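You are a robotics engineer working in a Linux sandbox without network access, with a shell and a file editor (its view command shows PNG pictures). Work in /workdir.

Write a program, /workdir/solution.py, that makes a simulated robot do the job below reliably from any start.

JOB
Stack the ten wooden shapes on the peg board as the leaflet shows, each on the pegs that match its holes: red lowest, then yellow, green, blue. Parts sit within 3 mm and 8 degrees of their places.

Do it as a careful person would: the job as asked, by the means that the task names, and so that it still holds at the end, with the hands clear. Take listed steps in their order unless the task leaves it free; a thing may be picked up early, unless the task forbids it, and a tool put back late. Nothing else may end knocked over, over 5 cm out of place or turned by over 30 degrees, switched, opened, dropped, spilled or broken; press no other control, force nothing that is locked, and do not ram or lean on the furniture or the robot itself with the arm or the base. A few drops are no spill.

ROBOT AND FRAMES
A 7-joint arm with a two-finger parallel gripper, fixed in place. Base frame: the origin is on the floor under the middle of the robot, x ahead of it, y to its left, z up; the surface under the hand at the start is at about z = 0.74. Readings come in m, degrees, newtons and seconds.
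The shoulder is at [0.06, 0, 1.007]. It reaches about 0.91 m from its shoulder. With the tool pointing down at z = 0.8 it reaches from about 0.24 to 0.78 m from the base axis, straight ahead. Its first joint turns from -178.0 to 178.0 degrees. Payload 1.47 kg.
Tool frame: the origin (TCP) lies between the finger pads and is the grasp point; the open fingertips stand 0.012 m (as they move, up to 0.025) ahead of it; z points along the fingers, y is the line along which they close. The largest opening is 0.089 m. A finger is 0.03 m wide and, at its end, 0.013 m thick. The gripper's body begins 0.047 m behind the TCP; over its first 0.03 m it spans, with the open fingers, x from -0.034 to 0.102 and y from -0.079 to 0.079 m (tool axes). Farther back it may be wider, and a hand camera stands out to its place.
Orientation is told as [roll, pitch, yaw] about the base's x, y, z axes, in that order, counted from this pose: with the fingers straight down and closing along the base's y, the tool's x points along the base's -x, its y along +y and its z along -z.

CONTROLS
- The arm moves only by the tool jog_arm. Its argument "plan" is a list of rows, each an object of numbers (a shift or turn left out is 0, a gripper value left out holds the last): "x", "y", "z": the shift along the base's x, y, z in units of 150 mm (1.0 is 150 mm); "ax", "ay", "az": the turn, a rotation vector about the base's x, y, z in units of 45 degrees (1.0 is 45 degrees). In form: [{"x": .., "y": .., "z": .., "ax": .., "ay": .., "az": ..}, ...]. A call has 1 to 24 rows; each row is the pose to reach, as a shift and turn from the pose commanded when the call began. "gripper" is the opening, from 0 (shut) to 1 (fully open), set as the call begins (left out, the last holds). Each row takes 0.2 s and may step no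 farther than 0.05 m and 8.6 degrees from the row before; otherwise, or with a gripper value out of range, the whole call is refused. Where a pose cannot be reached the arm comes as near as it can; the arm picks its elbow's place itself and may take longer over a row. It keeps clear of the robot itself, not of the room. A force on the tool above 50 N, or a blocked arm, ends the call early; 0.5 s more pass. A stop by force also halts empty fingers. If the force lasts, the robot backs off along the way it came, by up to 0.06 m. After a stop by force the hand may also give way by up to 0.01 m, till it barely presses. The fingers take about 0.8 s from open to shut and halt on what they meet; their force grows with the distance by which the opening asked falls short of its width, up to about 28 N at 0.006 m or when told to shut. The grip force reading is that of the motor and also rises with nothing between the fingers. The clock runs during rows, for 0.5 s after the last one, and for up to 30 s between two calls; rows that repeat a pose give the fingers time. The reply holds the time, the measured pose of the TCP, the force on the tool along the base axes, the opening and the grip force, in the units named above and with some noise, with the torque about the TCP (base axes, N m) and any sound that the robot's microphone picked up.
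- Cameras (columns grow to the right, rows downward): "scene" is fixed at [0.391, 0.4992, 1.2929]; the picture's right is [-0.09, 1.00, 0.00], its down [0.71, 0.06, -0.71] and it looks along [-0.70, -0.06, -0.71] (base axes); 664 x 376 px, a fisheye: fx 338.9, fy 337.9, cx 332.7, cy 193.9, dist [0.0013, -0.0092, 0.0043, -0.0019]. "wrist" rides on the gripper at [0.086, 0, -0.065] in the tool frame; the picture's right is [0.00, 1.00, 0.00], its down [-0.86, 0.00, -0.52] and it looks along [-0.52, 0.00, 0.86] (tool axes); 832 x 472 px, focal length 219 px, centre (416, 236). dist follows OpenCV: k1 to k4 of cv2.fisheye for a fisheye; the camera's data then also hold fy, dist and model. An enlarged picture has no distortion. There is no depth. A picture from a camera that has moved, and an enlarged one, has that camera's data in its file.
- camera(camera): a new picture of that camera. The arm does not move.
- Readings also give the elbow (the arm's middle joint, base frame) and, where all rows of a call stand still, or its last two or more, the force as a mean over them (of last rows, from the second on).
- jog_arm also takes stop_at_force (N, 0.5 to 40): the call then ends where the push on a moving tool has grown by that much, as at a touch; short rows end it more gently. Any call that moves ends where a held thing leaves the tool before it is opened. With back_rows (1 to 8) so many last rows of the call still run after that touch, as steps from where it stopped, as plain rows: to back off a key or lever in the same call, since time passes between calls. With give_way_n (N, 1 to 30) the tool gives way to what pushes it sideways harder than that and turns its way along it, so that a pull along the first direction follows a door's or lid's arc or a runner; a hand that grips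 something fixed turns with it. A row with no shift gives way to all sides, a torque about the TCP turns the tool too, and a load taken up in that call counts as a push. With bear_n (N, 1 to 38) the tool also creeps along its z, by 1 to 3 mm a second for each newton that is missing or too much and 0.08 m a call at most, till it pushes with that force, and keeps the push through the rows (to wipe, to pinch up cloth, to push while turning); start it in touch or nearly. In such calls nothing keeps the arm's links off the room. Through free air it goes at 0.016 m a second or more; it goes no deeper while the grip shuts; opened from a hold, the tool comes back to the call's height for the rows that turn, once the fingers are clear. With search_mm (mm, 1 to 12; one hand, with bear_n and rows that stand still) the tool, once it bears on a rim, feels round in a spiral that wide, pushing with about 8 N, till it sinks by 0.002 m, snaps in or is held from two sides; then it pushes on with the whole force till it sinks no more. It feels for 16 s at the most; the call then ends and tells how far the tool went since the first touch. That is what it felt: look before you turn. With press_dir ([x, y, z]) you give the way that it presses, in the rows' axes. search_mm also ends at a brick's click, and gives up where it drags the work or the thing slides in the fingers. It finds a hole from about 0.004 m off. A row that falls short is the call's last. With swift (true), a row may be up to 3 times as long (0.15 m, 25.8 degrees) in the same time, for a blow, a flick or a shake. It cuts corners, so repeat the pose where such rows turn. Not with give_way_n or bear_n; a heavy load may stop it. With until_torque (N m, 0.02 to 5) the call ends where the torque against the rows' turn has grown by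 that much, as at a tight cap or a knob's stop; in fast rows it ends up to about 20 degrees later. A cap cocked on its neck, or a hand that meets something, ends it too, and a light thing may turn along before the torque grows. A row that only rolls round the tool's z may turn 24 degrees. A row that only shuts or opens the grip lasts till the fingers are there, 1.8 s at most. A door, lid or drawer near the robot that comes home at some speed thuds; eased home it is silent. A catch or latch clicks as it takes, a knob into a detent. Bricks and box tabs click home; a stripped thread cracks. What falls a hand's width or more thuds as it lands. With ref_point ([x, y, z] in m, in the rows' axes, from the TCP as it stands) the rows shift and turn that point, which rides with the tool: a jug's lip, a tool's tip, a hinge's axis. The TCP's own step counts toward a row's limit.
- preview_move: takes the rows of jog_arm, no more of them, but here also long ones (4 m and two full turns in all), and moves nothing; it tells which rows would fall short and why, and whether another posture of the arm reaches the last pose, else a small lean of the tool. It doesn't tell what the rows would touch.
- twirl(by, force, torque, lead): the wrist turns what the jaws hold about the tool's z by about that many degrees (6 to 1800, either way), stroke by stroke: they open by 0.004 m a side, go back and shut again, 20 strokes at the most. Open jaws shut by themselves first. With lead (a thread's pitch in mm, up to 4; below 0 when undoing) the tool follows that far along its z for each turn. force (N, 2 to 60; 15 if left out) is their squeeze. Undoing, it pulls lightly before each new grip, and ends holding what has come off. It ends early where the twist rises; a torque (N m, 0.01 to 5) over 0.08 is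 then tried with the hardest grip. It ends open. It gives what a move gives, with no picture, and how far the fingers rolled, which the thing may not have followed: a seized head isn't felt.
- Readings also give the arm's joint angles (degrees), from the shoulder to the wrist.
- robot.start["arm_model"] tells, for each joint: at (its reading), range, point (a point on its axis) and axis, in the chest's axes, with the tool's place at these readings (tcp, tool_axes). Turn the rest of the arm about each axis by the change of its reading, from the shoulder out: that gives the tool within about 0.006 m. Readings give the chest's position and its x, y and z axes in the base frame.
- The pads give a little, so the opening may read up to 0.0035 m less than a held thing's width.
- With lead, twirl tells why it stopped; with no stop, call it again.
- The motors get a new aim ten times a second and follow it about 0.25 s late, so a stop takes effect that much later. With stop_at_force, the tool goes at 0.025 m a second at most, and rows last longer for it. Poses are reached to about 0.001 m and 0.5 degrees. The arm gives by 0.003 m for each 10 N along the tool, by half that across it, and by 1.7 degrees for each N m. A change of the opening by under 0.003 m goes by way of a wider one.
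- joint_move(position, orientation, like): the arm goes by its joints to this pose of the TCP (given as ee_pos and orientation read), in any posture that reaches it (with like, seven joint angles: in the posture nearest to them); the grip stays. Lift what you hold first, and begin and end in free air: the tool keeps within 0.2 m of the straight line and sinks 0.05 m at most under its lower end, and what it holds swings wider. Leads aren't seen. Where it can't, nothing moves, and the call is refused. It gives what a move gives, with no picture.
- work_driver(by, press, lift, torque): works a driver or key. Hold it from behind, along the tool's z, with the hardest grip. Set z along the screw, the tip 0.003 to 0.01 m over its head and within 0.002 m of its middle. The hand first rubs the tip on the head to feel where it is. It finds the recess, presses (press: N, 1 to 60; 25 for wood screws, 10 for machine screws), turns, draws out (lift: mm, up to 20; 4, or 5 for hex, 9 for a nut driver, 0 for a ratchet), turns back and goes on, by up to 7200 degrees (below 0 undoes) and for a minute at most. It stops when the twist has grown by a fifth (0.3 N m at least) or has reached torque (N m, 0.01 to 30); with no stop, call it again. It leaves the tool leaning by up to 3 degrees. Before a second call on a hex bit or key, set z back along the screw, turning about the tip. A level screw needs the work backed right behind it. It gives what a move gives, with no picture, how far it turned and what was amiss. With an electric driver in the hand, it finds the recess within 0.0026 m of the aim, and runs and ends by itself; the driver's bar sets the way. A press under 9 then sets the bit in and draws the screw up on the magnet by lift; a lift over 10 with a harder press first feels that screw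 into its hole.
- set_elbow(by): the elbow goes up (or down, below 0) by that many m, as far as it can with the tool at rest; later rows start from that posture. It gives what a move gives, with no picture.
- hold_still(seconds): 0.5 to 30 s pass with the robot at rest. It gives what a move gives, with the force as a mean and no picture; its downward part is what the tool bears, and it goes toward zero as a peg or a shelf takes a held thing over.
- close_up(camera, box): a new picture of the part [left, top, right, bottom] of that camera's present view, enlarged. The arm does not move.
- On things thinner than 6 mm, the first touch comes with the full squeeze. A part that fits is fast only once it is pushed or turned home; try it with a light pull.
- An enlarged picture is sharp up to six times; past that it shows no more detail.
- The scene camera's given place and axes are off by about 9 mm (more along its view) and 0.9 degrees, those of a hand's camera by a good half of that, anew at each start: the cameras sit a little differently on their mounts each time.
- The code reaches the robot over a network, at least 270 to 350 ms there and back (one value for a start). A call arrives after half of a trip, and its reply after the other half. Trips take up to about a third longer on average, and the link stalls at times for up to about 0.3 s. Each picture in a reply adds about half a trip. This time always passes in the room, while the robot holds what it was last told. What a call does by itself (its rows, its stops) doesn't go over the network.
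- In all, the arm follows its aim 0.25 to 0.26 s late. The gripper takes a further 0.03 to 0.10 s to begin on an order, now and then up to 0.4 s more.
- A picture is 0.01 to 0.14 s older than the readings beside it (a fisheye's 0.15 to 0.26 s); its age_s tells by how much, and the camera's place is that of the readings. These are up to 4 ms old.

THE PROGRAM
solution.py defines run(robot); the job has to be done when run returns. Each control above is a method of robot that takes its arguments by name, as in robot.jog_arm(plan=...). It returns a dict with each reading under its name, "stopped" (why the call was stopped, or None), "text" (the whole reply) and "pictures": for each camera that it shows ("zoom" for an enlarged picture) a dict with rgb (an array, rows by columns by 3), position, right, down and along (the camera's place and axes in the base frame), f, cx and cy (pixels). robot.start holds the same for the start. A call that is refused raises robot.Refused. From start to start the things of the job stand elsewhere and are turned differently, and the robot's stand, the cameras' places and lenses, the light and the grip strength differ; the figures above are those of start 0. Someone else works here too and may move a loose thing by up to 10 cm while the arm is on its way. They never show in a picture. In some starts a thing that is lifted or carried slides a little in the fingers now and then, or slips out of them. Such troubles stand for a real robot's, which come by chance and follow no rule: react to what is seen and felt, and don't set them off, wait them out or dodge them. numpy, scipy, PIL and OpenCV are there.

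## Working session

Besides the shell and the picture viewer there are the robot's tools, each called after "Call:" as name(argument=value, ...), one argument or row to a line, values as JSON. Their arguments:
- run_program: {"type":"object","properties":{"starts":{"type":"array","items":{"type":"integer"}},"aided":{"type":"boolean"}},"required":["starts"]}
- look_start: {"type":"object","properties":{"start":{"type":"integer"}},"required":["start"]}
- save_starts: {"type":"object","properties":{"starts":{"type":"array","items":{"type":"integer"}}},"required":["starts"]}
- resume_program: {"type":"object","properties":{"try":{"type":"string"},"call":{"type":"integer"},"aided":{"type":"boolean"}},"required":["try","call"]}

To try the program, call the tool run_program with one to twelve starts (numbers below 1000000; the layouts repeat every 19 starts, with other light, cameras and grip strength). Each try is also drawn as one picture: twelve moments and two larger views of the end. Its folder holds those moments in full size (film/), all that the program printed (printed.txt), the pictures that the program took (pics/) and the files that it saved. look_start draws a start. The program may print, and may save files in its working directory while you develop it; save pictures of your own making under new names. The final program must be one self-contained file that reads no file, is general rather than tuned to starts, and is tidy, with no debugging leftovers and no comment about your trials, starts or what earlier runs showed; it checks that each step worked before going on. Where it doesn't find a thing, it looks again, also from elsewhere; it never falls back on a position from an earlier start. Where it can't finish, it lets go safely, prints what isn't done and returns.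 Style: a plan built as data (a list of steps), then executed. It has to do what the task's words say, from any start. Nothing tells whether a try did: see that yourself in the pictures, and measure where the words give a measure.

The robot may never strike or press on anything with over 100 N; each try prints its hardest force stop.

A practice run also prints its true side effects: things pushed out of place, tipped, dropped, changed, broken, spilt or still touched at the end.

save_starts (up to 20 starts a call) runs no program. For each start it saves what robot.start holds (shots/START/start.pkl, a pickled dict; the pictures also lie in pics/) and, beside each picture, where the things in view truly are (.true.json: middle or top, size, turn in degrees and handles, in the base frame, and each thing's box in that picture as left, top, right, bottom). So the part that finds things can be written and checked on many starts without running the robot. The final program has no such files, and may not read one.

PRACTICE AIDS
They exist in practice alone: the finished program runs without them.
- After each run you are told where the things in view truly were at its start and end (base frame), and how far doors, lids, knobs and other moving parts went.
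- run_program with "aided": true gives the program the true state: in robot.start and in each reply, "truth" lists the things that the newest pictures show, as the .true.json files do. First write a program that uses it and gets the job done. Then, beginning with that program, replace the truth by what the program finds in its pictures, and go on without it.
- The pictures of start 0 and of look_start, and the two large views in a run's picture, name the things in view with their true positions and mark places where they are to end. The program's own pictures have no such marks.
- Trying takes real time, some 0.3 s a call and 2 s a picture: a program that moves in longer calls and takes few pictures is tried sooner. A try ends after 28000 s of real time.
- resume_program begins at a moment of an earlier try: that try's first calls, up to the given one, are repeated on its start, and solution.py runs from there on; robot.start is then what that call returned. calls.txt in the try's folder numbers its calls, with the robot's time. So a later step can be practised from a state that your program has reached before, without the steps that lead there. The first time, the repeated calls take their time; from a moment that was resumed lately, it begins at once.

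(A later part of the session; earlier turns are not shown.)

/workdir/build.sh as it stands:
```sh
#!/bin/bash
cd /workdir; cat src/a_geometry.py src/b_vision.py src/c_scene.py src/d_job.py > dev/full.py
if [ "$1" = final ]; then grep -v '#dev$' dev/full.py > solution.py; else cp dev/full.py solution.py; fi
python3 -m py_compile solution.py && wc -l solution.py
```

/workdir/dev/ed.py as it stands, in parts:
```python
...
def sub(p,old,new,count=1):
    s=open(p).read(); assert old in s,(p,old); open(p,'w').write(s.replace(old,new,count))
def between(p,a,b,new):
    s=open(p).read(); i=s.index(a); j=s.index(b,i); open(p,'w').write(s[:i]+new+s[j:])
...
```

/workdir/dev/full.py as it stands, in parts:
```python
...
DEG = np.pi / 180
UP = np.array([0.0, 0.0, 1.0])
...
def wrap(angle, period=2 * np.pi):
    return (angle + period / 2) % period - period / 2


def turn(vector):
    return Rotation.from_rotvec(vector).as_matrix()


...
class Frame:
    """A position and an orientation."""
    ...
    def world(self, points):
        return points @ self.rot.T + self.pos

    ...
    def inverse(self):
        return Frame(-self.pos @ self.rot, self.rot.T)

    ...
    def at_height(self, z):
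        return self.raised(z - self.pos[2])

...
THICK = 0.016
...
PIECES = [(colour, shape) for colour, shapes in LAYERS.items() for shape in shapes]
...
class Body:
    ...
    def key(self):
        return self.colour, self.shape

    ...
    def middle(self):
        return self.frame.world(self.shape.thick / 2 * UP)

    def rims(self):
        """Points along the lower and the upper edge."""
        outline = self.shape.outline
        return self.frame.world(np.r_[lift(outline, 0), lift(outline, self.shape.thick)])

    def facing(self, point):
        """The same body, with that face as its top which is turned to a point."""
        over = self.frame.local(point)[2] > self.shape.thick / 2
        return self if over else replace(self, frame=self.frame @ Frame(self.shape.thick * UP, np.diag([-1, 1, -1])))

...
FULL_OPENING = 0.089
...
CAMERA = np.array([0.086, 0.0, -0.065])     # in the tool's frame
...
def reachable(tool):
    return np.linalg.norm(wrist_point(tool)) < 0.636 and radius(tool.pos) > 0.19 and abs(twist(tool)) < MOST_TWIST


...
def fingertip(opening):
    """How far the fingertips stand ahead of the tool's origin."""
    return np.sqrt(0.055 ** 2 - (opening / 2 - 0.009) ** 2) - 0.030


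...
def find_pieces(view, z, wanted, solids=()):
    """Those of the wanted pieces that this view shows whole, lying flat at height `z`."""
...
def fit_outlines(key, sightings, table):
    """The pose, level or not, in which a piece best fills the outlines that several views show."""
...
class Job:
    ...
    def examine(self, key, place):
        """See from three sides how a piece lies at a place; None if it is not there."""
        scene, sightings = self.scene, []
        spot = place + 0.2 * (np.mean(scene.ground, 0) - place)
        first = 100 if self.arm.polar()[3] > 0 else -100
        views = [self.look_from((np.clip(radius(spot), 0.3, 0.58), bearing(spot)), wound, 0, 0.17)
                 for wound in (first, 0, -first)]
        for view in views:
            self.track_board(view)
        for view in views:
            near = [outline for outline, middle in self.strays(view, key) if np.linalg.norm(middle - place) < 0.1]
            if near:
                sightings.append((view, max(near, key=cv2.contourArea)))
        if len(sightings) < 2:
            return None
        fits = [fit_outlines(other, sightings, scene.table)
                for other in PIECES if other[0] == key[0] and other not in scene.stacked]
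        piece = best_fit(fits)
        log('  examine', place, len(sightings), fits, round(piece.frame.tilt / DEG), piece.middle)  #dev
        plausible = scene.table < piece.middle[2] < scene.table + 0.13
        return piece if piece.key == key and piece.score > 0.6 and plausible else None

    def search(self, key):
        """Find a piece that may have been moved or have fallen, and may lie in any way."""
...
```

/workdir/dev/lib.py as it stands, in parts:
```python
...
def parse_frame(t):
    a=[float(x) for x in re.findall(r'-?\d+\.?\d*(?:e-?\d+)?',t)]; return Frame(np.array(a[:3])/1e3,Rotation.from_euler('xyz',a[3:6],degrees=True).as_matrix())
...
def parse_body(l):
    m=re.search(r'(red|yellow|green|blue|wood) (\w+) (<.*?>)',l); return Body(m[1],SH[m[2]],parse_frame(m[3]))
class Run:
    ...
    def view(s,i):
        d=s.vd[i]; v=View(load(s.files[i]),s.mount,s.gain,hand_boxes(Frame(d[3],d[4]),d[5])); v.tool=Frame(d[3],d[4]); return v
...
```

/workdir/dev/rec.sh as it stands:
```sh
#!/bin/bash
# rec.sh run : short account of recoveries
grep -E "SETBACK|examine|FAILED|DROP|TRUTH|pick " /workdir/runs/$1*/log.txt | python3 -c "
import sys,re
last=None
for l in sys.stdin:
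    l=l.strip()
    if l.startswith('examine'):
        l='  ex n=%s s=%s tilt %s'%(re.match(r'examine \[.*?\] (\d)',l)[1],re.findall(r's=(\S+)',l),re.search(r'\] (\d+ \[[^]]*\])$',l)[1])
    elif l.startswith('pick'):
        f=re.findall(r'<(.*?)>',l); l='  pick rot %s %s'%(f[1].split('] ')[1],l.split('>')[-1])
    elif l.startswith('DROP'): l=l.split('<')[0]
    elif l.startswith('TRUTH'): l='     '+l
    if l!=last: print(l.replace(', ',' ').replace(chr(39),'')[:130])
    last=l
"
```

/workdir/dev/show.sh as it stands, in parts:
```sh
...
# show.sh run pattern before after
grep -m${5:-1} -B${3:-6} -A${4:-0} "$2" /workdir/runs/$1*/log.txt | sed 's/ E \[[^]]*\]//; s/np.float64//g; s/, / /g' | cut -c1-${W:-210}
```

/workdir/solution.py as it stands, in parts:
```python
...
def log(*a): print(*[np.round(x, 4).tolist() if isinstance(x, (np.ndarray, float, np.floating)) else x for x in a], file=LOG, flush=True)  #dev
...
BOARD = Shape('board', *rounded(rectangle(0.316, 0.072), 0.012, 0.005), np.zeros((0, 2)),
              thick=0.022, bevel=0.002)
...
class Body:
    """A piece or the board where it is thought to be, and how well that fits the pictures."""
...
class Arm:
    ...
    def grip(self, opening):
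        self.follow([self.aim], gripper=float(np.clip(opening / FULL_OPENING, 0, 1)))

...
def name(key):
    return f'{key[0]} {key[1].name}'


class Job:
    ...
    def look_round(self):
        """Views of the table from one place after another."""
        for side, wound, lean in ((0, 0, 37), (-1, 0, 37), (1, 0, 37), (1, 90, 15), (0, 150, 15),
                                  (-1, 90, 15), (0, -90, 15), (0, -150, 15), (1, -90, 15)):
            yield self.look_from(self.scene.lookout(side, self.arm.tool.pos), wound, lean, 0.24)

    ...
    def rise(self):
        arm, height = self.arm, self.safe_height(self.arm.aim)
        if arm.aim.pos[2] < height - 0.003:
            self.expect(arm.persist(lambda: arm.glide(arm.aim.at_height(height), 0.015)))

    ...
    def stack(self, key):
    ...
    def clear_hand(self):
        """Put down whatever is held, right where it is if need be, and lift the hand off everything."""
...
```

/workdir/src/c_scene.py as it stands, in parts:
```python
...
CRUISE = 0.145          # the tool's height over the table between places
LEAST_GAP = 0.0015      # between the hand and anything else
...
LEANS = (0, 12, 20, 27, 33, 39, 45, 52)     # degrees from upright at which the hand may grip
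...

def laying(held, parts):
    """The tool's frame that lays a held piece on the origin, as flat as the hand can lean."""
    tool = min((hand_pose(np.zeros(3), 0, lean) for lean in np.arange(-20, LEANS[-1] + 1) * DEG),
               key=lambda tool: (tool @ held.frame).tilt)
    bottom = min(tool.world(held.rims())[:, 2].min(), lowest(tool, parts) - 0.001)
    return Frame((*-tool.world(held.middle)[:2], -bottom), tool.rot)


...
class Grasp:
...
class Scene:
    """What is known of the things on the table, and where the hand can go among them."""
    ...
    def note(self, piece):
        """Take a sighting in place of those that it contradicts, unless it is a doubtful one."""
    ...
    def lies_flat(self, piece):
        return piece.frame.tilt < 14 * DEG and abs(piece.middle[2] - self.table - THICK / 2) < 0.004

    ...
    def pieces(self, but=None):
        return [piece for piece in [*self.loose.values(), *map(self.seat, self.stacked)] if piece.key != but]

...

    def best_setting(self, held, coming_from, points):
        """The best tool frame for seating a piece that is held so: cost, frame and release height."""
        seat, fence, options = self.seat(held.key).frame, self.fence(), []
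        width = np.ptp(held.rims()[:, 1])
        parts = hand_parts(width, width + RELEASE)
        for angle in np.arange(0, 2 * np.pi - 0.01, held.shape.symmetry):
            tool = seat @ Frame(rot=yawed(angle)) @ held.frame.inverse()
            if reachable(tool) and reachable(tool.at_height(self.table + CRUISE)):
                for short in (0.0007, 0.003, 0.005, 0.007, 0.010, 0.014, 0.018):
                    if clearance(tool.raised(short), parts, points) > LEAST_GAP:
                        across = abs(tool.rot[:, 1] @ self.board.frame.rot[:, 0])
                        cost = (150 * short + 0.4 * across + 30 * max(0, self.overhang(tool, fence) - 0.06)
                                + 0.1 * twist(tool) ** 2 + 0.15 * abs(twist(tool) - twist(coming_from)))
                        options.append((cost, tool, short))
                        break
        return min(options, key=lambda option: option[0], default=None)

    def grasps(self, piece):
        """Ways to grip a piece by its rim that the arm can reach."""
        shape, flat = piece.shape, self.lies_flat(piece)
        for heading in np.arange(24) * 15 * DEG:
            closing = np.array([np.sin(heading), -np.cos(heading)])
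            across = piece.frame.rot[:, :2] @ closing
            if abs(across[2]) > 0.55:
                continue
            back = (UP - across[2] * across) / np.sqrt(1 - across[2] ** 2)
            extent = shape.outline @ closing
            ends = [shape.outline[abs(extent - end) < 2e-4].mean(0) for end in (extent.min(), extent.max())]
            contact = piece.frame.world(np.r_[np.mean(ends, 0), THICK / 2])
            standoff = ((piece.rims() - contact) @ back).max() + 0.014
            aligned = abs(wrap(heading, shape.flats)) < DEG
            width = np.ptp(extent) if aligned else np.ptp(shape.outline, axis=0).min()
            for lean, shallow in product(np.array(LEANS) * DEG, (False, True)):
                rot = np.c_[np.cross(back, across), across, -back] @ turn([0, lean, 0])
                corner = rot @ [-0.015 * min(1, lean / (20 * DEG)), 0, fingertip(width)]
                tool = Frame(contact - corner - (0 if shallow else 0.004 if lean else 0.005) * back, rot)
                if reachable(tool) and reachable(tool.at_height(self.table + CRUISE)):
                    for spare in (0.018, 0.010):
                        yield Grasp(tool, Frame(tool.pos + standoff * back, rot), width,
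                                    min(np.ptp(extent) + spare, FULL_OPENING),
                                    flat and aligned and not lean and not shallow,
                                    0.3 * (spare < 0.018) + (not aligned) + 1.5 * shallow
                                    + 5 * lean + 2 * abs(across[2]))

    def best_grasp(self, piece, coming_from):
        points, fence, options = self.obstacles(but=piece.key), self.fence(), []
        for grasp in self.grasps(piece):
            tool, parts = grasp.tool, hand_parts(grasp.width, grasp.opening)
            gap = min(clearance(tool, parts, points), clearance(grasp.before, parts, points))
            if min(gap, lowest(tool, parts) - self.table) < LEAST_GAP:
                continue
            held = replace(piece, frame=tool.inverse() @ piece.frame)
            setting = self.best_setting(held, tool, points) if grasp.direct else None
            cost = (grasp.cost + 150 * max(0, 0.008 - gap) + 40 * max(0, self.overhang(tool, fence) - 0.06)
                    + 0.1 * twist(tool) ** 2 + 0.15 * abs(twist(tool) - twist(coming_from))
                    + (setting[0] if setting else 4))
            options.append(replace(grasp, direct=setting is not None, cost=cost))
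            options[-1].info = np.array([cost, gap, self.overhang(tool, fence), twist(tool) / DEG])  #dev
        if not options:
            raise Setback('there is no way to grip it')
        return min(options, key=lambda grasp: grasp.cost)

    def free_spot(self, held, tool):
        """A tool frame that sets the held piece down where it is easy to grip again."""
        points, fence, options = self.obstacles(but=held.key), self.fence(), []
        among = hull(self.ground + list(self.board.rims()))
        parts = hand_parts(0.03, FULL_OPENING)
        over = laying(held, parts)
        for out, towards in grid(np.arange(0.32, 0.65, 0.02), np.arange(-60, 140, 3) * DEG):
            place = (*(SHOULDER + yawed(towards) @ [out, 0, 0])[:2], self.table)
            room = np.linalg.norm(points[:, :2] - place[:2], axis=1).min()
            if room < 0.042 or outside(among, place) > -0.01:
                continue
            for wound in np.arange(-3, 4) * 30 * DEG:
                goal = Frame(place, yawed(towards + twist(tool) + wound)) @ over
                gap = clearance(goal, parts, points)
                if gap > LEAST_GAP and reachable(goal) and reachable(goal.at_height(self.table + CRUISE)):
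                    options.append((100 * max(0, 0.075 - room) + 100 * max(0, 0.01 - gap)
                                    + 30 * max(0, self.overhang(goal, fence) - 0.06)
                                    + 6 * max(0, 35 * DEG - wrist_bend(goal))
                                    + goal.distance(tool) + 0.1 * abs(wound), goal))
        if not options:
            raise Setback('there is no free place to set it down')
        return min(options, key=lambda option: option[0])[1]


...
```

Call:
run_program(
  starts=[15,7],
  aided=true,
)

```text
start 15: the program ran to its end; ended at 1694 s after 839 calls; force stops 0; side effects: none; picture: runs/016_start15/film.png
truly, at the start (base frame, m): peg board middle [0.191, 0.417, 0.788], turned -45.0 degrees; wooden circle middle [0.371, 0.618, 0.748], turned -138.0 degrees; wooden oblong middle [0.119, 0.343, 0.748], turned -34.0 degrees; wooden oblong middle [0.372, 0.392, 0.748], turned 4.0 degrees; wooden triangle middle [0.401, 0.235, 0.748], turned -26.0 degrees; wooden triangle middle [0.099, 0.702, 0.748], turned -119.0 degrees; wooden triangle middle [0.306, 0.132, 0.748], turned -147.0 degrees; wooden square middle [0.214, 0.568, 0.748], turned 177.0 degrees; wooden square middle [0.586, 0.216, 0.748], turned 112.0 degrees; wooden square middle [0.396, 0.096, 0.748], turned 51.0 degrees; wooden square middle [0.32, 0.463, 0.748], turned -130.0 degrees
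truly, at the end (base frame, m): peg board middle [0.191, 0.417, 0.788], turned -45.0 degrees; wooden circle middle [0.103, 0.506, 0.771], turned 130.0 degrees; wooden oblong middle [0.159, 0.45, 0.771], turned 135.0 degrees; wooden oblong middle [0.111, 0.456, 0.779], turned -116.0 degrees; wooden triangle middle [0.219, 0.384, 0.771], turned -165.0 degrees; wooden triangle middle [0.293, 0.422, 0.757], turned 153.0 degrees; wooden triangle middle [0.306, 0.132, 0.748], turned -147.0 degrees; wooden square middle [0.28, 0.329, 0.771], turned -45.0 degrees; wooden square middle [0.28, 0.328, 0.787], turned -135.0 degrees; wooden square middle [0.389, 0.355, 0.748], turned 171.0 degrees; wooden square middle [0.32, 0.463, 0.748], turned -129.0 degrees
red oblong: dropped on purpose: edge
red oblong: it is nowhere to be seen
red triangle: dropped on purpose: board
red square: dropped on purpose: edge
yellow oblong: dropped on purpose: pegs
yellow oblong: it is nowhere to be seen
yellow oblong: it is nowhere to be seen
yellow oblong: it is nowhere to be seen
yellow oblong: it is nowhere to be seen
yellow oblong: it is nowhere to be seen
yellow oblong: it is nowhere to be seen
yellow oblong: it is nowhere to be seen
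yellow oblong: it is nowhere to be seen
yellow oblong: it is nowhere to be seen
yellow triangle: dropped on purpose: piece
yellow triangle: there is no way to grip it
yellow triangle: there is no way to grip it
yellow triangle: there is no way to grip it
yellow triangle: there is no way to grip it
yellow triangle: there is no way to grip it
yellow triangle: there is no way to grip it
yellow triangle: there is no way to grip it
yellow triangle: there is no way to grip it
yellow square: the arm did not get there (None)
green square: the arm did not get there (stopped in row 12: the arm was blocked (hand on something outside); the commanded pose is now the measured one)
green square: the arm did not get there (None)
green square: the arm did not get there (None)
green square: the arm did not get there (None)
green square: the arm did not get there (None)
green square: the arm did not get there (None)
green square: the arm did not get there (None)
green square: the arm did not get there (None)
green square: the arm did not get there (None)
green square: the arm did not get there (None)
Not done: stack the yellow oblong (every attempt failed); stack the yellow triangle (every attempt failed); stack the green triangle (a shape that belongs under it is missing); stack the green square (every attempt failed); stack the blue square (a shape that belongs under it is missing)

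start 7: the program ran to its end; ended at 1890 s after 864 calls; force stops 0; side effects: none; picture: runs/016_start7/film.png
truly, at the start (base frame, m): peg board middle [0.379, 0.26, 0.788], turned 80.0 degrees; wooden circle middle [0.65, 0.441, 0.748], turned -154.0 degrees; wooden oblong middle [0.516, -0.245, 0.748], turned -66.0 degrees; wooden oblong middle [0.561, 0.204, 0.748], turned -126.0 degrees; wooden triangle middle [0.615, 0.328, 0.748], turned -123.0 degrees; wooden triangle middle [0.441, 0.511, 0.748], turned 177.0 degrees; wooden triangle middle [0.495, -0.14, 0.748], turned -3.0 degrees; wooden square middle [0.539, 0.447, 0.748], turned -178.0 degrees; wooden square middle [0.645, -0.031, 0.748], turned 138.0 degrees; wooden square middle [0.395, -0.003, 0.748], turned 108.0 degrees; wooden square middle [0.569, 0.109, 0.748], turned -12.0 degrees; shape stacker leaflet middle [0.83, 0.207, 0.873], turned -94.0 degrees
truly, at the end (base frame, m): peg board middle [0.375, 0.252, 0.788], turned 81.0 degrees; wooden circle middle [0.356, 0.127, 0.771], turned 174.0 degrees; wooden oblong middle [0.367, 0.207, 0.771], turned -99.0 degrees; wooden oblong middle [0.367, 0.206, 0.787], turned -99.0 degrees; wooden triangle middle [0.383, 0.284, 0.771], turned -159.0 degrees; wooden triangle middle [0.441, 0.511, 0.748], turned 177.0 degrees; wooden triangle middle [0.495, -0.14, 0.748], turned -3.0 degrees; wooden square middle [0.362, 0.267, 0.789], turned 141.0 degrees; wooden square middle [0.645, -0.031, 0.748], turned 138.0 degrees; wooden square middle [0.395, -0.003, 0.748], turned 108.0 degrees; wooden square middle [0.569, 0.109, 0.748], turned -12.0 degrees
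red circle: dropped on purpose: edge
red oblong: dropped on purpose: pegs
red triangle: dropped on purpose: piece
red triangle: the fingers did not close on it
red triangle: the fingers did not close on it
red triangle: the fingers did not close on it
red triangle: the fingers did not close on it
red triangle: it slipped out of the fingers
red triangle: it is nowhere to be seen
red triangle: it is nowhere to be seen
red triangle: it is nowhere to be seen
red triangle: it is nowhere to be seen
red square: it is nowhere to be seen
red square: it is nowhere to be seen
red square: it is nowhere to be seen
red square: it is nowhere to be seen
red square: it is nowhere to be seen
red square: it is nowhere to be seen
red square: it is nowhere to be seen
red square: it is nowhere to be seen
red square: it is nowhere to be seen
red square: it is nowhere to be seen
yellow oblong: dropped on purpose: board
Not done: stack the red triangle (every attempt failed); stack the red square (every attempt failed); stack the yellow triangle (a shape that belongs under it is missing); stack the yellow square (a shape that belongs under it is missing); stack the green triangle (a shape that belongs under it is missing); stack the green square (a shape that belongs under it is missing); stack the blue square (a shape that belongs under it is missing)
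```

```bash
cd /workdir && dev/rec.sh 016_start15 | awk '!s[$0]++' | head -75
```

```text
  pick rot [180.0 0.0 -147.0]  0.0516 0.0696 True [2.0408 0.0229 0.0782 149.6544]
  pick rot [-180.0 -52.0 85.8]  0.0317 0.0702 False [9.6962 0.0113 0.0173 5.4081]
DROP red oblong edge 
SETBACK red oblong dropped on purpose: edge
  ex n=3 s=[0.55 0.44 0.22] tilt 89 [0.1157 0.3431 0.7667]
     TRUTH wooden oblong [0.117 0.343 0.768] -4.0 90
SETBACK red oblong it is nowhere to be seen
  ex n=3 s=[0.87 0.61 0.53] tilt 88 [0.1164 0.3431 0.7675]
  pick rot [179.5 0.0 86.1]  0.0317 0.0497 False [4.2647 0.0141 0.0141 5.3988]
  ex n=3 s=[0.95 0.60 0.50] tilt 3 [0.4581 0.3212 0.748]
     TRUTH wooden oblong [0.459 0.32 0.748] -45.0 0
  pick rot [180.0 0.0 -45.5]  0.0557 0.0737 True [0.7918 0.0255 0.0123 -84.4514]
  pick rot [180.0 0.0 33.8]  0.0524 0.0704 True [0.4178 0.0462 -0.0253 0.3123]
DROP red triangle board 
SETBACK red triangle dropped on purpose: board
  ex n=3 s=[0.94 0.49] tilt 50 [0.2973 0.3978 0.7595]
     TRUTH wooden triangle [0.303 0.395 0.758] -94.0 48
  pick rot [178.5 -0.0 46.7]  0.0524 0.076 False [5.9409 0.0041 -0.0253 -12.2658]
  ex n=3 s=[0.95 0.52] tilt 2 [0.4761 0.3744 0.748]
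     TRUTH wooden triangle [0.482 0.371 0.748] -119.0 0
  pick rot [180.0 0.0 -179.3]  0.0524 0.0704 True [1.0127 0.05 0.0491 138.1813]
  pick rot [180.0 -52.0 177.2]  0.0522 0.0702 False [9.8466 0.025 0.0787 103.0326]
DROP red square edge 
SETBACK red square dropped on purpose: edge
  ex n=3 s=[0.86] tilt 89 [0.2104 0.5691 0.7648]
     TRUTH wooden square [0.211 0.568 0.766] -93.0 90
  pick rot [-180.0 -0.0 -2.0]  0.0522 0.0702 False [4.2413 0.0284 -0.0219 -77.2411]
  ex n=3 s=[0.92] tilt 1 [0.2776 0.5795 0.747]
     TRUTH wooden square [0.278 0.579 0.748] -9.0 180
  pick rot [180.0 0.0 170.8]  0.0522 0.0702 True [1.3124 0.0379 0.0183 101.3606]
  pick rot [180.0 0.0 93.3]  0.0317 0.0497 True [0.7854 0.0112 -0.0155 41.6855]
DROP yellow oblong pegs 
SETBACK yellow oblong dropped on purpose: pegs
  ex n=3 s=[0.67 0.77 0.69] tilt 86 [0.1098 0.4577 0.7739]
     TRUTH wooden oblong [0.159 0.45 0.771] 135.0 0
     TRUTH wooden oblong [0.111 0.456 0.779] 134.0 90
  ex n=3 s=[0.70 0.78 0.67] tilt 90 [0.1103 0.4571 0.7741]
     TRUTH wooden circle [0.103 0.506 0.771] 130.0 0
SETBACK yellow oblong it is nowhere to be seen
  ex n=3 s=[0.73 0.79 0.69] tilt 90 [0.1101 0.457 0.7731]
  ex n=3 s=[0.72 0.78 0.69] tilt 90 [0.1104 0.4571 0.7736]
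  ex n=3 s=[0.68 0.77 0.68] tilt 90 [0.1102 0.4569 0.7741]
  ex n=3 s=[0.72 0.79 0.68] tilt 89 [0.1104 0.4567 0.773]
  ex n=3 s=[0.70 0.78 0.68] tilt 89 [0.1109 0.4567 0.7734]
  ex n=3 s=[0.68 0.77 0.68] tilt 89 [0.1106 0.457 0.774]
  ex n=3 s=[0.69 0.76 0.67] tilt 90 [0.1105 0.4572 0.7732]
  ex n=3 s=[0.72 0.79 0.68] tilt 90 [0.1104 0.4569 0.7733]
FAILED stack the yellow oblong (every attempt failed)
  pick rot [180.0 -12.0 61.7]  0.0524 0.0704 False [7.367 0.05 0.1175 -25.1131]
  pick rot [180.0 0.0 146.4]  0.0524 0.0704 True [0.3803 0.0278 0.0512 65.5718]
DROP yellow triangle piece 
SETBACK yellow triangle dropped on purpose: piece
  ex n=3 s=[0.53 0.76 0.49] tilt 90 [0.2874 0.425 0.7595]
     TRUTH wooden triangle [0.293 0.422 0.757] 153.0 90
     TRUTH wooden square [0.32 0.463 0.748] -129.0 0
SETBACK yellow triangle there is no way to grip it
  ex n=3 s=[0.56 0.76 0.49] tilt 90 [0.2873 0.4248 0.7595]
  ex n=3 s=[0.56 0.78 0.50] tilt 90 [0.2871 0.4248 0.7593]
  ex n=3 s=[0.55 0.77 0.49] tilt 90 [0.287 0.4246 0.7592]
  ex n=3 s=[0.55 0.79 0.49] tilt 89 [0.2871 0.425 0.7592]
  ex n=3 s=[0.56 0.78 0.48] tilt 90 [0.2872 0.425 0.7592]
  ex n=3 s=[0.54 0.76 0.50] tilt 90 [0.2871 0.4249 0.7592]
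  ex n=3 s=[0.56 0.76 0.48] tilt 90 [0.2873 0.4249 0.7594]
FAILED stack the yellow triangle (every attempt failed)
  pick rot [180.0 -52.0 21.8]  0.0522 0.0702 False [8.9196 0.0428 0.0637 -0.6528]
DROP yellow square edge 
SETBACK yellow square the arm did not get there (None)
FAILED stack the green triangle (a shape that belongs under it is missing)
  pick rot [180.0 -52.0 -38.9]  0.0522 0.0702 False [9.1086 0.0141 0.0235 -56.1251]
DROP green square edge 
SETBACK green square the arm did not get there (stopped in row 12: the arm was blocked (hand on something outside); the commanded 
SETBACK green square the arm did not get there (None)
FAILED stack the green square (every attempt failed)
FAILED stack the blue square (a shape that belongs under it is missing)
```

View /workdir/runs/016_start15/film.png

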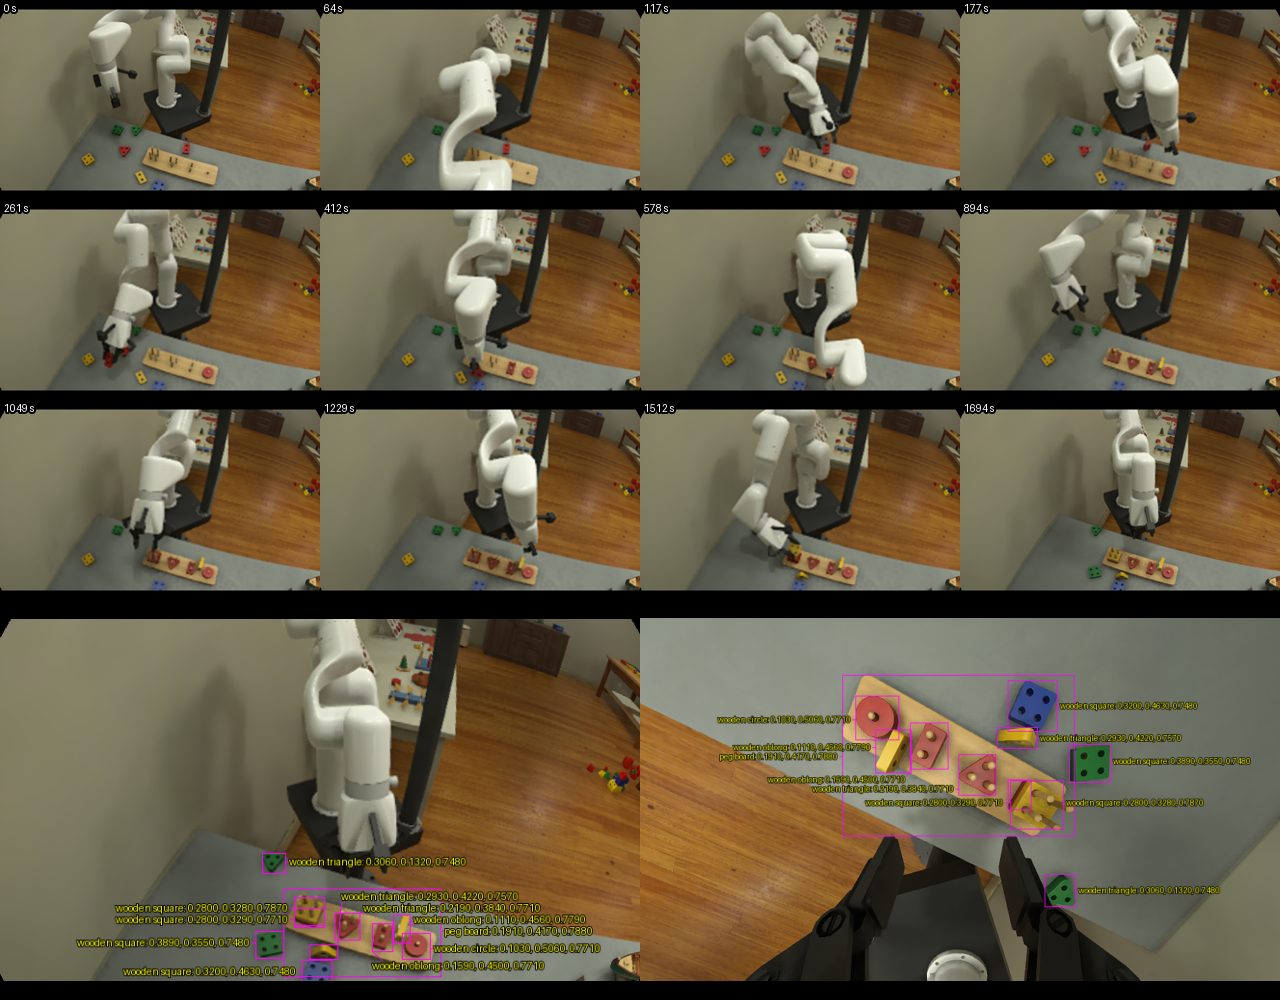

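```bash
cd /workdir && dev/rec.sh 016_start7 | awk '!s[$0]++' | head -62; grep -A22 "DROP green square" runs/016_start15/log.txt | sed 's/ E \[[^]]*\]//; s/np.float64//g; s/, / /g; s/F \[[^]]*\]//' | cut -c1-250
```

```text
  pick rot [180.0 -33.0 0.6]  0.0516 0.0696 False [7.419 0.0234 0.0723 -36.0981]
  pick rot [180.0 -52.0 -8.6]  0.0516 0.0696 False [8.5574 0.0142 -0.0901 -11.8843]
DROP red circle edge 
SETBACK red circle dropped on purpose: edge
  ex n=3 s=[0.93 0.62 0.61 0.42] tilt 90 [0.4966 0.0203 0.7652]
     TRUTH wooden circle [0.497 0.021 0.766] 82.0 90
  pick rot [-175.5 0.0 -7.9]  0.0516 0.0696 False [4.4493 0.0314 -0.0149 -10.3827]
  ex n=3 s=[0.95 0.41 0.38 0.25] tilt 3 [0.4933 0.0293 0.748]
     TRUTH wooden circle [0.494 0.03 0.748] 143.0 0
  pick rot [180.0 0.0 51.7]  0.0516 0.0696 True [0.2992 0.0404 -0.0408 47.7865]
  pick rot [180.0 0.0 114.0]  0.0557 0.0737 True [1.9965 0.05 0.0839 142.3191]
DROP red oblong pegs 
SETBACK red oblong dropped on purpose: pegs
  ex n=3 s=[0.88 0.61 0.60] tilt 6 [0.3958 0.2353 0.7711]
     TRUTH peg board [0.379 0.26 0.788] 80.0 0
     TRUTH wooden oblong [0.396 0.236 0.771] 94.0 180
  pick rot [177.4 0.0 79.6]  0.0317 0.0783 False [6.4695 0.0017 -0.0396 44.5216]
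  ex n=3 s=[0.94 0.61 0.52] tilt 2 [0.54 -0.0003 0.7481]
     TRUTH wooden oblong [0.541 0.001 0.748] 116.0 180
  pick rot [-180.0 0.0 -64.4]  0.0557 0.0737 True [0.578 0.0385 0.0248 -64.3918]
  pick rot [-180.0 0.0 116.8]  0.0524 0.0704 True [1.1433 0.05 0.0417 85.7081]
DROP red triangle piece 
SETBACK red triangle dropped on purpose: piece
  ex n=3 s=[0.69 0.48] tilt 43 [0.5574 0.4629 0.7717]
     TRUTH wooden triangle [0.56 0.46 0.764] -127.0 0
     TRUTH wooden square [0.539 0.447 0.748] -178.0 0
  pick rot [-153.9 -10.8 45.7]  0.0524 0.0704 False [7.3136 0.0101 0.0878 9.1421]
SETBACK red triangle the fingers did not close on it
  ex n=3 s=[0.69 0.48] tilt 42 [0.5537 0.4663 0.7712]
     TRUTH wooden triangle [0.556 0.464 0.764] -126.0 0
  pick rot [-153.8 -24.6 40.9]  0.0524 0.0704 False [7.4498 0.0106 0.0567 10.2694]
  ex n=3 s=[0.67 0.46] tilt 37 [0.5469 0.4703 0.7705]
     TRUTH wooden triangle [0.551 0.468 0.764] -124.0 0
  pick rot [165.7 -11.6 7.1]  0.0524 0.0704 False [7.7551 0.0187 0.1104 -40.2827]
  ex n=3 s=[0.66 0.44] tilt 42 [0.5487 0.4655 0.7711]
     TRUTH wooden triangle [0.552 0.463 0.764] -126.0 0
     TRUTH wooden square [0.539 0.446 0.748] -178.0 0
  pick rot [-156.1 -18.4 43.9]  0.0524 0.0704 False [7.597 0.0062 0.0744 9.3651]
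  ex n=3 s=[0.53 0.49] tilt 3 [0.5407 0.4683 0.7627]
     TRUTH wooden triangle [0.547 0.466 0.764] -122.0 0
  pick rot [-180.0 0.0 -62.4]  0.0524 0.0704 True [1.6801 0.0334 0.0726 -107.3747]
SETBACK red triangle it slipped out of the fingers
  ex n=3 s=[0.48 0.52] tilt 19 [0.3718 0.2789 0.7978]
     TRUTH peg board [0.375 0.252 0.788] 81.0 0
     TRUTH wooden triangle [0.383 0.284 0.771] -159.0 0
     TRUTH wooden square [0.362 0.267 0.789] 141.0 90
     TRUTH bow deck [0.45 0.753 0.752] -76.0 0
SETBACK red triangle it is nowhere to be seen
  ex n=3 s=[0.47 0.52] tilt 16 [0.3721 0.2787 0.7988]
  ex n=3 s=[0.47 0.52] tilt 17 [0.3718 0.2788 0.7989]
  ex n=3 s=[0.47 0.51] tilt 16 [0.3719 0.2788 0.7989]
FAILED stack the red triangle (every attempt failed)
  ex n=3 s=[0.47 0.53] tilt 16 [0.3717 0.2785 0.7983]
SETBACK red square it is nowhere to be seen
  ex n=3 s=[0.47 0.53] tilt 16 [0.3717 0.2786 0.7988]
  ex n=3 s=[0.47 0.52] tilt 16 [0.3718 0.2788 0.7984]
  ex n=3 s=[0.47 0.53] tilt 16 [0.3719 0.2785 0.7984]
  ex n=3 s=[0.48 0.53] tilt 16 [0.3719 0.2785 0.7987]
  ex n=3 s=[0.48 0.52] tilt 16 [0.3718 0.2789 0.7985]
  ex n=3 s=[0.48 0.52] tilt 16 [0.3718 0.2785 0.7986]
  ex n=3 s=[0.47 0.53] tilt 16 [0.372 0.2788 0.7992]
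  ex n=3 s=[0.48 0.52] tilt 17 [0.3719 0.2787 0.7985]
DROP green square edge <[411.9 83.3 777.0] [180.0 38.0 -38.9]>
   jog 1551.4 13 {} <[405.2 90.9 886.3] [-179.8 17.3 -38.1]> err [-6.7 7.6 1.7] 20.7  w 0.0522 27.5 J [-24 28 40 105 176 -64 -126] stopped in row 12: the arm was blocked (hand on something outside); the commanded pose is now the measured one 
SETBACK green square the arm did not get there (stopped in row 12: the arm was blocked (hand on something outside); the commanded pose is now the measured one)
   jog 1552.4 1 {} <[404.3 90.7 888.6] [-179.9 17.4 -38.2]> err [-0.9 -0.2 -1.7] 0.2  w 0.0522 27.5 J [-25 27 40 105 176 -64 -126]  
   jog 1555.3 10 {} <[274.0 335.1 890.6] [-179.6 -51.9 -45.4]> err [0.9 -0.7 0.3] 0.3  w 0.0522 27.8 J [62 47 28 94 127 -93 -23]  
   elbow [0.1551 0.2256 1.1758]
   elbow now [0.1288 0.2339 1.1827] <[273.6 335.5 890.9] [-179.5 -52.0 -45.5]> [69.9 44.6 16.6 93.0 132.1 -88.9 -27.4] None
  held green square <[279.6 329.4 860.5] [-1.2 2.6 44.8]> s=0.89 [0.91 0.83] in hand <[-18.7 0.2 25.5] [-129.2 -1.9 -92.3]> change [-0.6626 -0.1925 0.6137] 3.2
  board wood board <[189.8 418.9 739.6] [-0.0 0.0 -44.9]> s=0.00 [0.0 0.0] moved <[0.0 0.0 0.0] [0.0 0.0 0.0]> [(0.0) (0.0)]
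   jog 1561.6 14 {} <[306.9 375.3 979.7] [179.7 -37.2 57.0]> err [1.4 -1.8 0.1] 0.3  w 0.0522 27.8 J [69 -7 -10 123 175 -27 -175]  
  see ['bs 0.88 0.319,0.464']
  find board wood board <[207.0 433.9 739.6] [-0.0 0.0 145.1]> s=0.28 [0.28 0.29]
   jog 1565.2 6 {} <[373.9 190.3 979.7] [-179.9 -37.1 31.1]> err [0.1 0.8 0.1] 0.1  w 0.0522 28.0 J [70 -27 -22 141 143 -32 -139]  
  see ['bs 0.88 0.319,0.464']
  find board wood board <[189.9 418.9 739.6] [-0.0 -0.0 -44.9]> s=0.75 [0.87 0.75]
   jog 1569.5 14 {} <[322.8 281.3 917.8] [-177.5 -45.8 96.2]> err [37.2 -44.0 31.3] 37.2  w 0.0522 27.6 J [150 -116 -55 138 95 -86 -175]  ['out of reach approached as far as the arm can: row 10 (row 10: joint 2 7 at its end (1 is at the shoulder); sh
   jog 1570.7 5 {} <[322.3 281.5 918.2] [-177.5 -45.9 96.7]> err [36.7 -43.8 31.7] 36.7  w 0.0522 27.6 J [150 -116 -55 138 96 -86 -176]  ['out of reach approached as far as the arm can: row 1 (row 1: joint 2 7 at its end (1 is at the shoulder); short
   jog 1572.9 9 {} <[322.2 363.0 972.2] [-179.5 -12.6 67.4]> err [5.8 -30.9 -17.4] 16.4  w 0.0522 27.8 J [176 -43 -90 101 131 -71 -153]  ['out of reach approached as far as the arm can: row 7 (row 7: joint 1 at its end (1 is at the shoulder); short b
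   jog 1574.1 1 {} <[321.5 362.8 988.7] [-179.4 -12.6 67.6]> err [-0.7 -0.2 -0.9] 0.2  w 0.0522 27.8 J [176 -42 -89 99 133 -72 -154]  
   untangle <[316.4 393.9 989.6] [180.0 0.0 56.9]> <[321.5 362.8 988.7] [-179.4 -12.6 67.6]> [175.7 -42.2 -89.3 98.9 132.6 -72.2 -154.4] None
   untangle <[316.4 393.9 989.6] [180.0 0.0 56.9]> <[321.5 362.8 988.7] [-179.4 -12.6 67.6]> [175.7 -42.2 -89.3 98.9 132.6 -72.2 -154.4] None
   untangle <[316.4 393.9 989.6] [180.0 0.0 56.9]> <[321.5 362.8 988.7] [-179.4 -12.6 67.6]> [175.7 -42.2 -89.3 98.9 132.6 -72.2 -154.4] None
   untangle <[316.4 393.9 989.6] [180.0 0.0 56.9]> <[321.5 362.8 988.7] [-179.4 -12.6 67.6]> [175.7 -42.2 -89.3 98.9 132.6 -72.2 -154.4] None
```

```bash
cd /workdir && cat > dev/e5.py <<'EOF'
from ed import *
between(C,"    def grasps(self, piece):","    def best_grasp(",'''    def grasps(self, piece):
        """Ways to grip a piece that the arm can reach."""
        flat = self.lies_flat(piece)
        for across, contact, width, span, awkward in closings(piece):
            if abs(across[2]) > 0.55:
                continue
            back = (UP - across[2] * across) / np.sqrt(1 - across[2] ** 2)
            standoff = ((piece.rims() - contact) @ back).max() + 0.014
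            for lean, shallow in product(np.array(LEANS) * DEG, (False, True)):
                rot = np.c_[np.cross(back, across), across, -back] @ turn([0, lean, 0])
                corner = rot @ [-0.015 * min(1, lean / (20 * DEG)), 0, fingertip(width)]
                tool = Frame(contact - corner - (0 if shallow else 0.004 if lean else 0.005) * back, rot)
                if reachable(tool) and reachable(tool.at_height(self.table + CRUISE)):
                    for spare in (0.018, 0.010):
                        yield Grasp(tool, Frame(tool.pos + standoff * back, rot), width,
                                    min(span + spare, FULL_OPENING), flat and not (awkward or lean or shallow),
                                    0.3 * (spare < 0.018) + awkward + 1.5 * shallow + 5 * lean + 2 * abs(across[2]))

''')
sub(C,'''def laying(held, parts):''','''def closings(piece):
    """Lines along which fingers may close on a piece: direction, middle, width held, width spanned, awkwardness."""
    outline = piece.shape.outline
    for heading in np.arange(24) * 15 * DEG:
        closing = np.array([np.sin(heading), -np.cos(heading)])
        extent = outline @ closing
        ends = [outline[abs(extent - end) < 2e-4].mean(0) for end in (extent.min(), extent.max())]
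        askew = abs(wrap(heading, piece.shape.flats)) > DEG
        yield (piece.frame.rot[:, :2] @ closing, piece.frame.world(np.r_[np.mean(ends, 0), THICK / 2]),
               np.ptp(outline, axis=0).min() if askew else np.ptp(extent), np.ptp(extent), int(askew))
    for side in (1, -1):
        yield side * piece.frame.rot[:, 2], piece.middle, THICK, THICK + 0.008, 4


def laying(held, parts):''')
sub(C,"key=lambda tool: (tool @ held.frame).tilt)","key=lambda tool: (tool @ held.frame).tilt + 0.2 * tool.tilt)")
sub(C,"            if reachable(tool) and reachable(tool.at_height(self.table + CRUISE)):\n                for short in","            if tool.tilt < 25 * DEG and self.workable(tool):\n                for short in")
sub(C,"if reachable(tool) and reachable(tool.at_height(self.table + CRUISE)):","if self.workable(tool):")
sub(C,"if gap > LEAST_GAP and reachable(goal) and reachable(goal.at_height(self.table + CRUISE)):","if gap > LEAST_GAP and self.workable(goal):")
sub(C,'''    def best_setting(self''','''    def workable(self, tool):
        return reachable(tool) and reachable(tool.at_height(self.table + CRUISE))

    def best_setting(self''')
sub(D,'''        fits = [fit_outlines(other, sightings, scene.table)
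                for other in PIECES if other[0] == key[0] and other not in scene.stacked]
''','''        known = [piece.key for piece in scene.pieces(but=key)]
        fits = [fit_outlines(other, sightings, scene.table)
                for other in PIECES if other[0] == key[0] and other not in known]
''')
EOF
cat dev/ed.py; PYTHONPATH=dev python3 dev/e5.py; ./build.sh; grep -n "workable" src/c_scene.py
cat > dev/t4.py <<'EOF'
from lib import *
r=Run('016_start15')
s=Scene(); s.table=r.table
s.leaflet=parse_frame(re.search('<.*>',[l for l in r.log if l.startswith('leaflet')][0])[0])
s.board=parse_body([l for l in r.log if l.startswith('  board')][0])
for i in range(7):
    for p in find_pieces(r.view(i),s.table,PIECES): s.note(p)
for k in PIECES[:4]: s.loose.pop(k,None); s.stacked.append(k)
s.loose.pop(PIECES[4]); s.loose.pop(PIECES[5])
ex=[l for l in r.log if l.startswith('  examine')]
for nm,l in (('yellow oblong',[l for l in ex if '0.1098, 0.4577' in l][0]),('yellow triangle',[l for l in ex if '0.2874, 0.425, 0.7595' in l][0])):
    b=parse_body(l[l.index(nm):]); print(b,b.middle)
    try:
        g=s.best_grasp(b,r.view(5).tool); print(g.tool,g.width,g.opening,g.info)
        held=replace(b,frame=g.tool.inverse()@b.frame).facing(CAMERA); goal=s.free_spot(held,g.tool); print(goal,(goal@held.frame).tilt/DEG)
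        b2=replace(b,frame=goal@held.frame); g=s.best_grasp(b2,goal); print('then',g.tool,g.width,g.opening,g.info)
    except Setback as e: print(e)
EOF
cd dev; python3 t4.py
```

```text
import os; os.chdir('/workdir')
def sub(p,old,new,count=1):
    s=open(p).read(); assert old in s,(p,old); open(p,'w').write(s.replace(old,new,count))
def between(p,a,b,new):
    s=open(p).read(); i=s.index(a); j=s.index(b,i); open(p,'w').write(s[:i]+new+s[j:])
A,B,C,D=[f'src/{n}.py' for n in ('a_geometry','b_vision','c_scene','d_job')]
1492 solution.py
174:    def workable(self, tool):
184:            if tool.tilt < 25 * DEG and self.workable(tool):
206:                if self.workable(tool):
244:                if gap > LEAST_GAP and self.workable(goal):
yellow oblong <[113.6, 449.4, 784.6] [83.8, -54.2, -132.9]> s=0.00 [] [0.108 0.455 0.785]
<[106.8, 454.0, 804.6] [174.4, 0.0, 131.7]> 0.0317 0.07900684824407889 [ 5.813  0.005  0.06  47.594]
<[197.9, 593.9, 773.0] [180.0, -52.0, 125.6]> 34.360347390224334
then <[184.3, 605.6, 776.9] [163.6, 0.0, 100.1]> 0.0557 0.0737 [ 4.649  0.015  0.053 21.708]
yellow triangle <[283.8, 417.8, 759.4] [-89.2, -58.3, -27.4]> s=0.00 [] [0.287 0.425 0.759]
there is no way to grip it
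```

```bash
cd /workdir && cat > dev/e6.py <<'EOF'
from ed import *
sub(C,'''    for side in (1, -1):
        yield side * piece.frame.rot[:, 2], piece.middle, THICK, THICK + 0.008, 4
''','''    upper = np.r_[piece.middle[:2], piece.rims()[:, 2].max() - 0.017]
    for side in (1, -1):
        yield side * piece.frame.rot[:, 2], upper, THICK, THICK + 0.008, 4
''')
EOF
PYTHONPATH=dev python3 dev/e6.py; ./build.sh; cd dev; python3 t4.py
```

```text
1493 solution.py
yellow oblong <[113.6, 449.4, 784.6] [83.8, -54.2, -132.9]> s=0.00 [] [0.108 0.455 0.785]
<[106.8, 454.0, 804.6] [174.4, 0.0, 131.7]> 0.0317 0.07900684824407889 [ 5.813  0.005  0.06  47.594]
<[197.9, 593.9, 773.0] [180.0, -52.0, 125.6]> 34.360347390224334
then <[184.3, 605.6, 776.9] [163.6, 0.0, 100.1]> 0.0557 0.0737 [ 4.649  0.015  0.053 21.708]
yellow triangle <[283.8, 417.8, 759.4] [-89.2, -58.3, -27.4]> s=0.00 [] [0.287 0.425 0.759]
<[287.3, 424.8, 794.8] [-179.6, 0.0, -26.7]> 0.016 0.041999999999999996 [  8.992   0.005  -0.057 -88.567]
<[408.0, 386.5, 795.6] [180.0, 0.0, -40.6]> 90.0
then <[408.2, 386.3, 769.4] [-178.3, 0.0, 49.4]> 0.052400000000000016 0.07597548565149932 [6.828 0.039 0.061 1.463]
```

```bash
cd /workdir && cat > dev/mkresume.py <<'EOF'
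# mkresume.py RUN n_stacked first_piece last_piece : solution.py that goes on from a resumed moment
from lib import *
r=Run(sys.argv[1]); n=int(sys.argv[2]); last=int(sys.argv[3])
s=Scene(); s.table=r.table
leaf=parse_frame(re.search('<.*>',[l for l in r.log if l.startswith('leaflet')][0])[0])
board=parse_body([l for l in r.log if l.startswith('  board')][0])
for i in range(7):
    for p in find_pieces(r.view(i),s.table,PIECES): s.note(p)
F=lambda f:f'Frame({f.pos.tolist()}, {f.rot.tolist()})'
os.system('./build.sh')
open('solution.py','a').write(f'''

def run(robot):
    job = Job(robot); s = job.scene
    job.mount, job.gain, s.table, s.leaflet = {F(r.mount)}, np.array({r.gain.tolist()}), {r.table}, {F(leaf)}
    s.board = Body('wood', BOARD, {F(board.frame)}); s.stacked = PIECES[:{n}]
    s.ground = [np.array(g) for g in {[g.tolist() for g in s.ground]}]
    job.rise(); job.arm.grip(0.08)
    for _, v in zip(range(3), job.look_round()): pass
    for key in PIECES[{n}:{last}]:
        log('STEP', name(key))
        try: job.stack(key)
        except Setback as e: print('FAILED', e); job.clear_hand()
''')
EOF
cd dev && python3 mkresume.py 016_start15 4 6; cd ..; grep -A6 "DROP yellow triangle" runs/016_start15/log.txt | cut -c1-60; grep -n hold_still runs/016_start15/calls.txt | cut -c1-100
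```

```text
1493 solution.py
DROP yellow triangle piece <[301.2, 450.5, 809.6] [180.0, 0.
   jog 1323.8 7 {} <[300.0, 450.1, 885.1] [179.8, -0.1, 146.
   jog 1327.6 3 {'stop_at_force': 6} <[300.8, 450.8, 809.5] 
   jog 1328.9 1 {'gripper': 0.8146067415730337} <[299.7, 451
SETBACK yellow triangle dropped on purpose: piece
   jog 1332.8 6 {} <[301.1, 450.4, 885.1] [179.8, -0.1, 146.
  see ['bs 0.88 0.319,0.464', 'ys 0.84 0.584,0.217', 'gt 0.8
48:48 136.3 s hold_still
159:159 389.0 s hold_still
224:224 547.2 s hold_still
300:300 711.1 s hold_still
602:602 1330.7 s hold_still
```

Call:
resume_program(
  try="016_start15",
  call=602,
  aided=true,
)

```text
start 15: the program ran to its end; ended at 1908 s after 248 calls; force stops 0; side effects: none; picture: runs/017_start15/film.png
truly, at the start (base frame, m): peg board middle [0.191, 0.417, 0.788], turned -45.0 degrees; wooden circle middle [0.371, 0.618, 0.748], turned -138.0 degrees; wooden oblong middle [0.119, 0.343, 0.748], turned -34.0 degrees; wooden oblong middle [0.372, 0.392, 0.748], turned 4.0 degrees; wooden triangle middle [0.401, 0.235, 0.748], turned -26.0 degrees; wooden triangle middle [0.099, 0.702, 0.748], turned -119.0 degrees; wooden triangle middle [0.306, 0.132, 0.748], turned -147.0 degrees; wooden square middle [0.214, 0.568, 0.748], turned 177.0 degrees; wooden square middle [0.586, 0.216, 0.748], turned 112.0 degrees; wooden square middle [0.396, 0.096, 0.748], turned 51.0 degrees; wooden square middle [0.32, 0.463, 0.748], turned -130.0 degrees
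truly, at the end (base frame, m): peg board middle [0.191, 0.417, 0.788], turned -45.0 degrees; wooden circle middle [0.103, 0.507, 0.771], turned 130.0 degrees; wooden oblong middle [0.46, 0.322, 0.748], turned -52.0 degrees; wooden oblong middle [0.159, 0.449, 0.771], turned 134.0 degrees; wooden triangle middle [0.336, 0.404, 0.748], turned -22.0 degrees; wooden triangle middle [0.292, 0.424, 0.757], turned 139.0 degrees; wooden triangle middle [0.306, 0.132, 0.748], turned -147.0 degrees; wooden square middle [0.216, 0.565, 0.748], turned 179.0 degrees; wooden square middle [0.586, 0.216, 0.748], turned 112.0 degrees; wooden square middle [0.396, 0.096, 0.748], turned 51.0 degrees; wooden square middle [0.32, 0.463, 0.748], turned -129.0 degrees
yellow oblong: it is not seated
yellow oblong: there is no way to grip it
yellow oblong: there is no way to grip it
yellow oblong: there is no way to grip it
yellow oblong: there is no way to grip it
yellow oblong: there is no way to grip it
yellow oblong: there is no way to grip it
yellow oblong: there is no way to grip it
yellow oblong: there is no way to grip it
yellow oblong: there is no way to grip it
FAILED every attempt failed
yellow triangle: the arm did not get there (stopped in row 12: the force on the tool changed by as much as was asked; the commanded pose now lies on the row's line, as far along as the tool got)
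yellow triangle: the arm did not get there (stopped in row 12: the force on the tool changed by as much as was asked; the commanded pose now lies on the row's line, as far along as the tool got)
yellow triangle: the arm did not get there (stopped in row 12: the force on the tool changed by as much as was asked; the commanded pose now lies on the row's line, as far along as the tool got)
yellow triangle: the arm did not get there (stopped in row 12: the force on the tool changed by as much as was asked; the commanded pose now lies on the row's line, as far along as the tool got)
yellow triangle: the arm did not get there (stopped in row 12: the force on the tool changed by as much as was asked; the commanded pose now lies on the row's line, as far along as the tool got)
yellow triangle: the arm did not get there (stopped in row 12: the force on the tool changed by as much as was asked; the commanded pose now lies on the row's line, as far along as the tool got)
yellow triangle: the arm did not get there (stopped in row 12: the force on the tool changed by as much as was asked; the commanded pose now lies on the row's line, as far along as the tool got)
yellow triangle: the arm did not get there (stopped in row 12: the force on the tool changed by as much as was asked; the commanded pose now lies on the row's line, as far along as the tool got)
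yellow triangle: the arm did not get there (stopped in row 12: the force on the tool changed by as much as was asked; the commanded pose now lies on the row's line, as far along as the tool got)
yellow triangle: it is nowhere to be seen
FAILED every attempt failed
```

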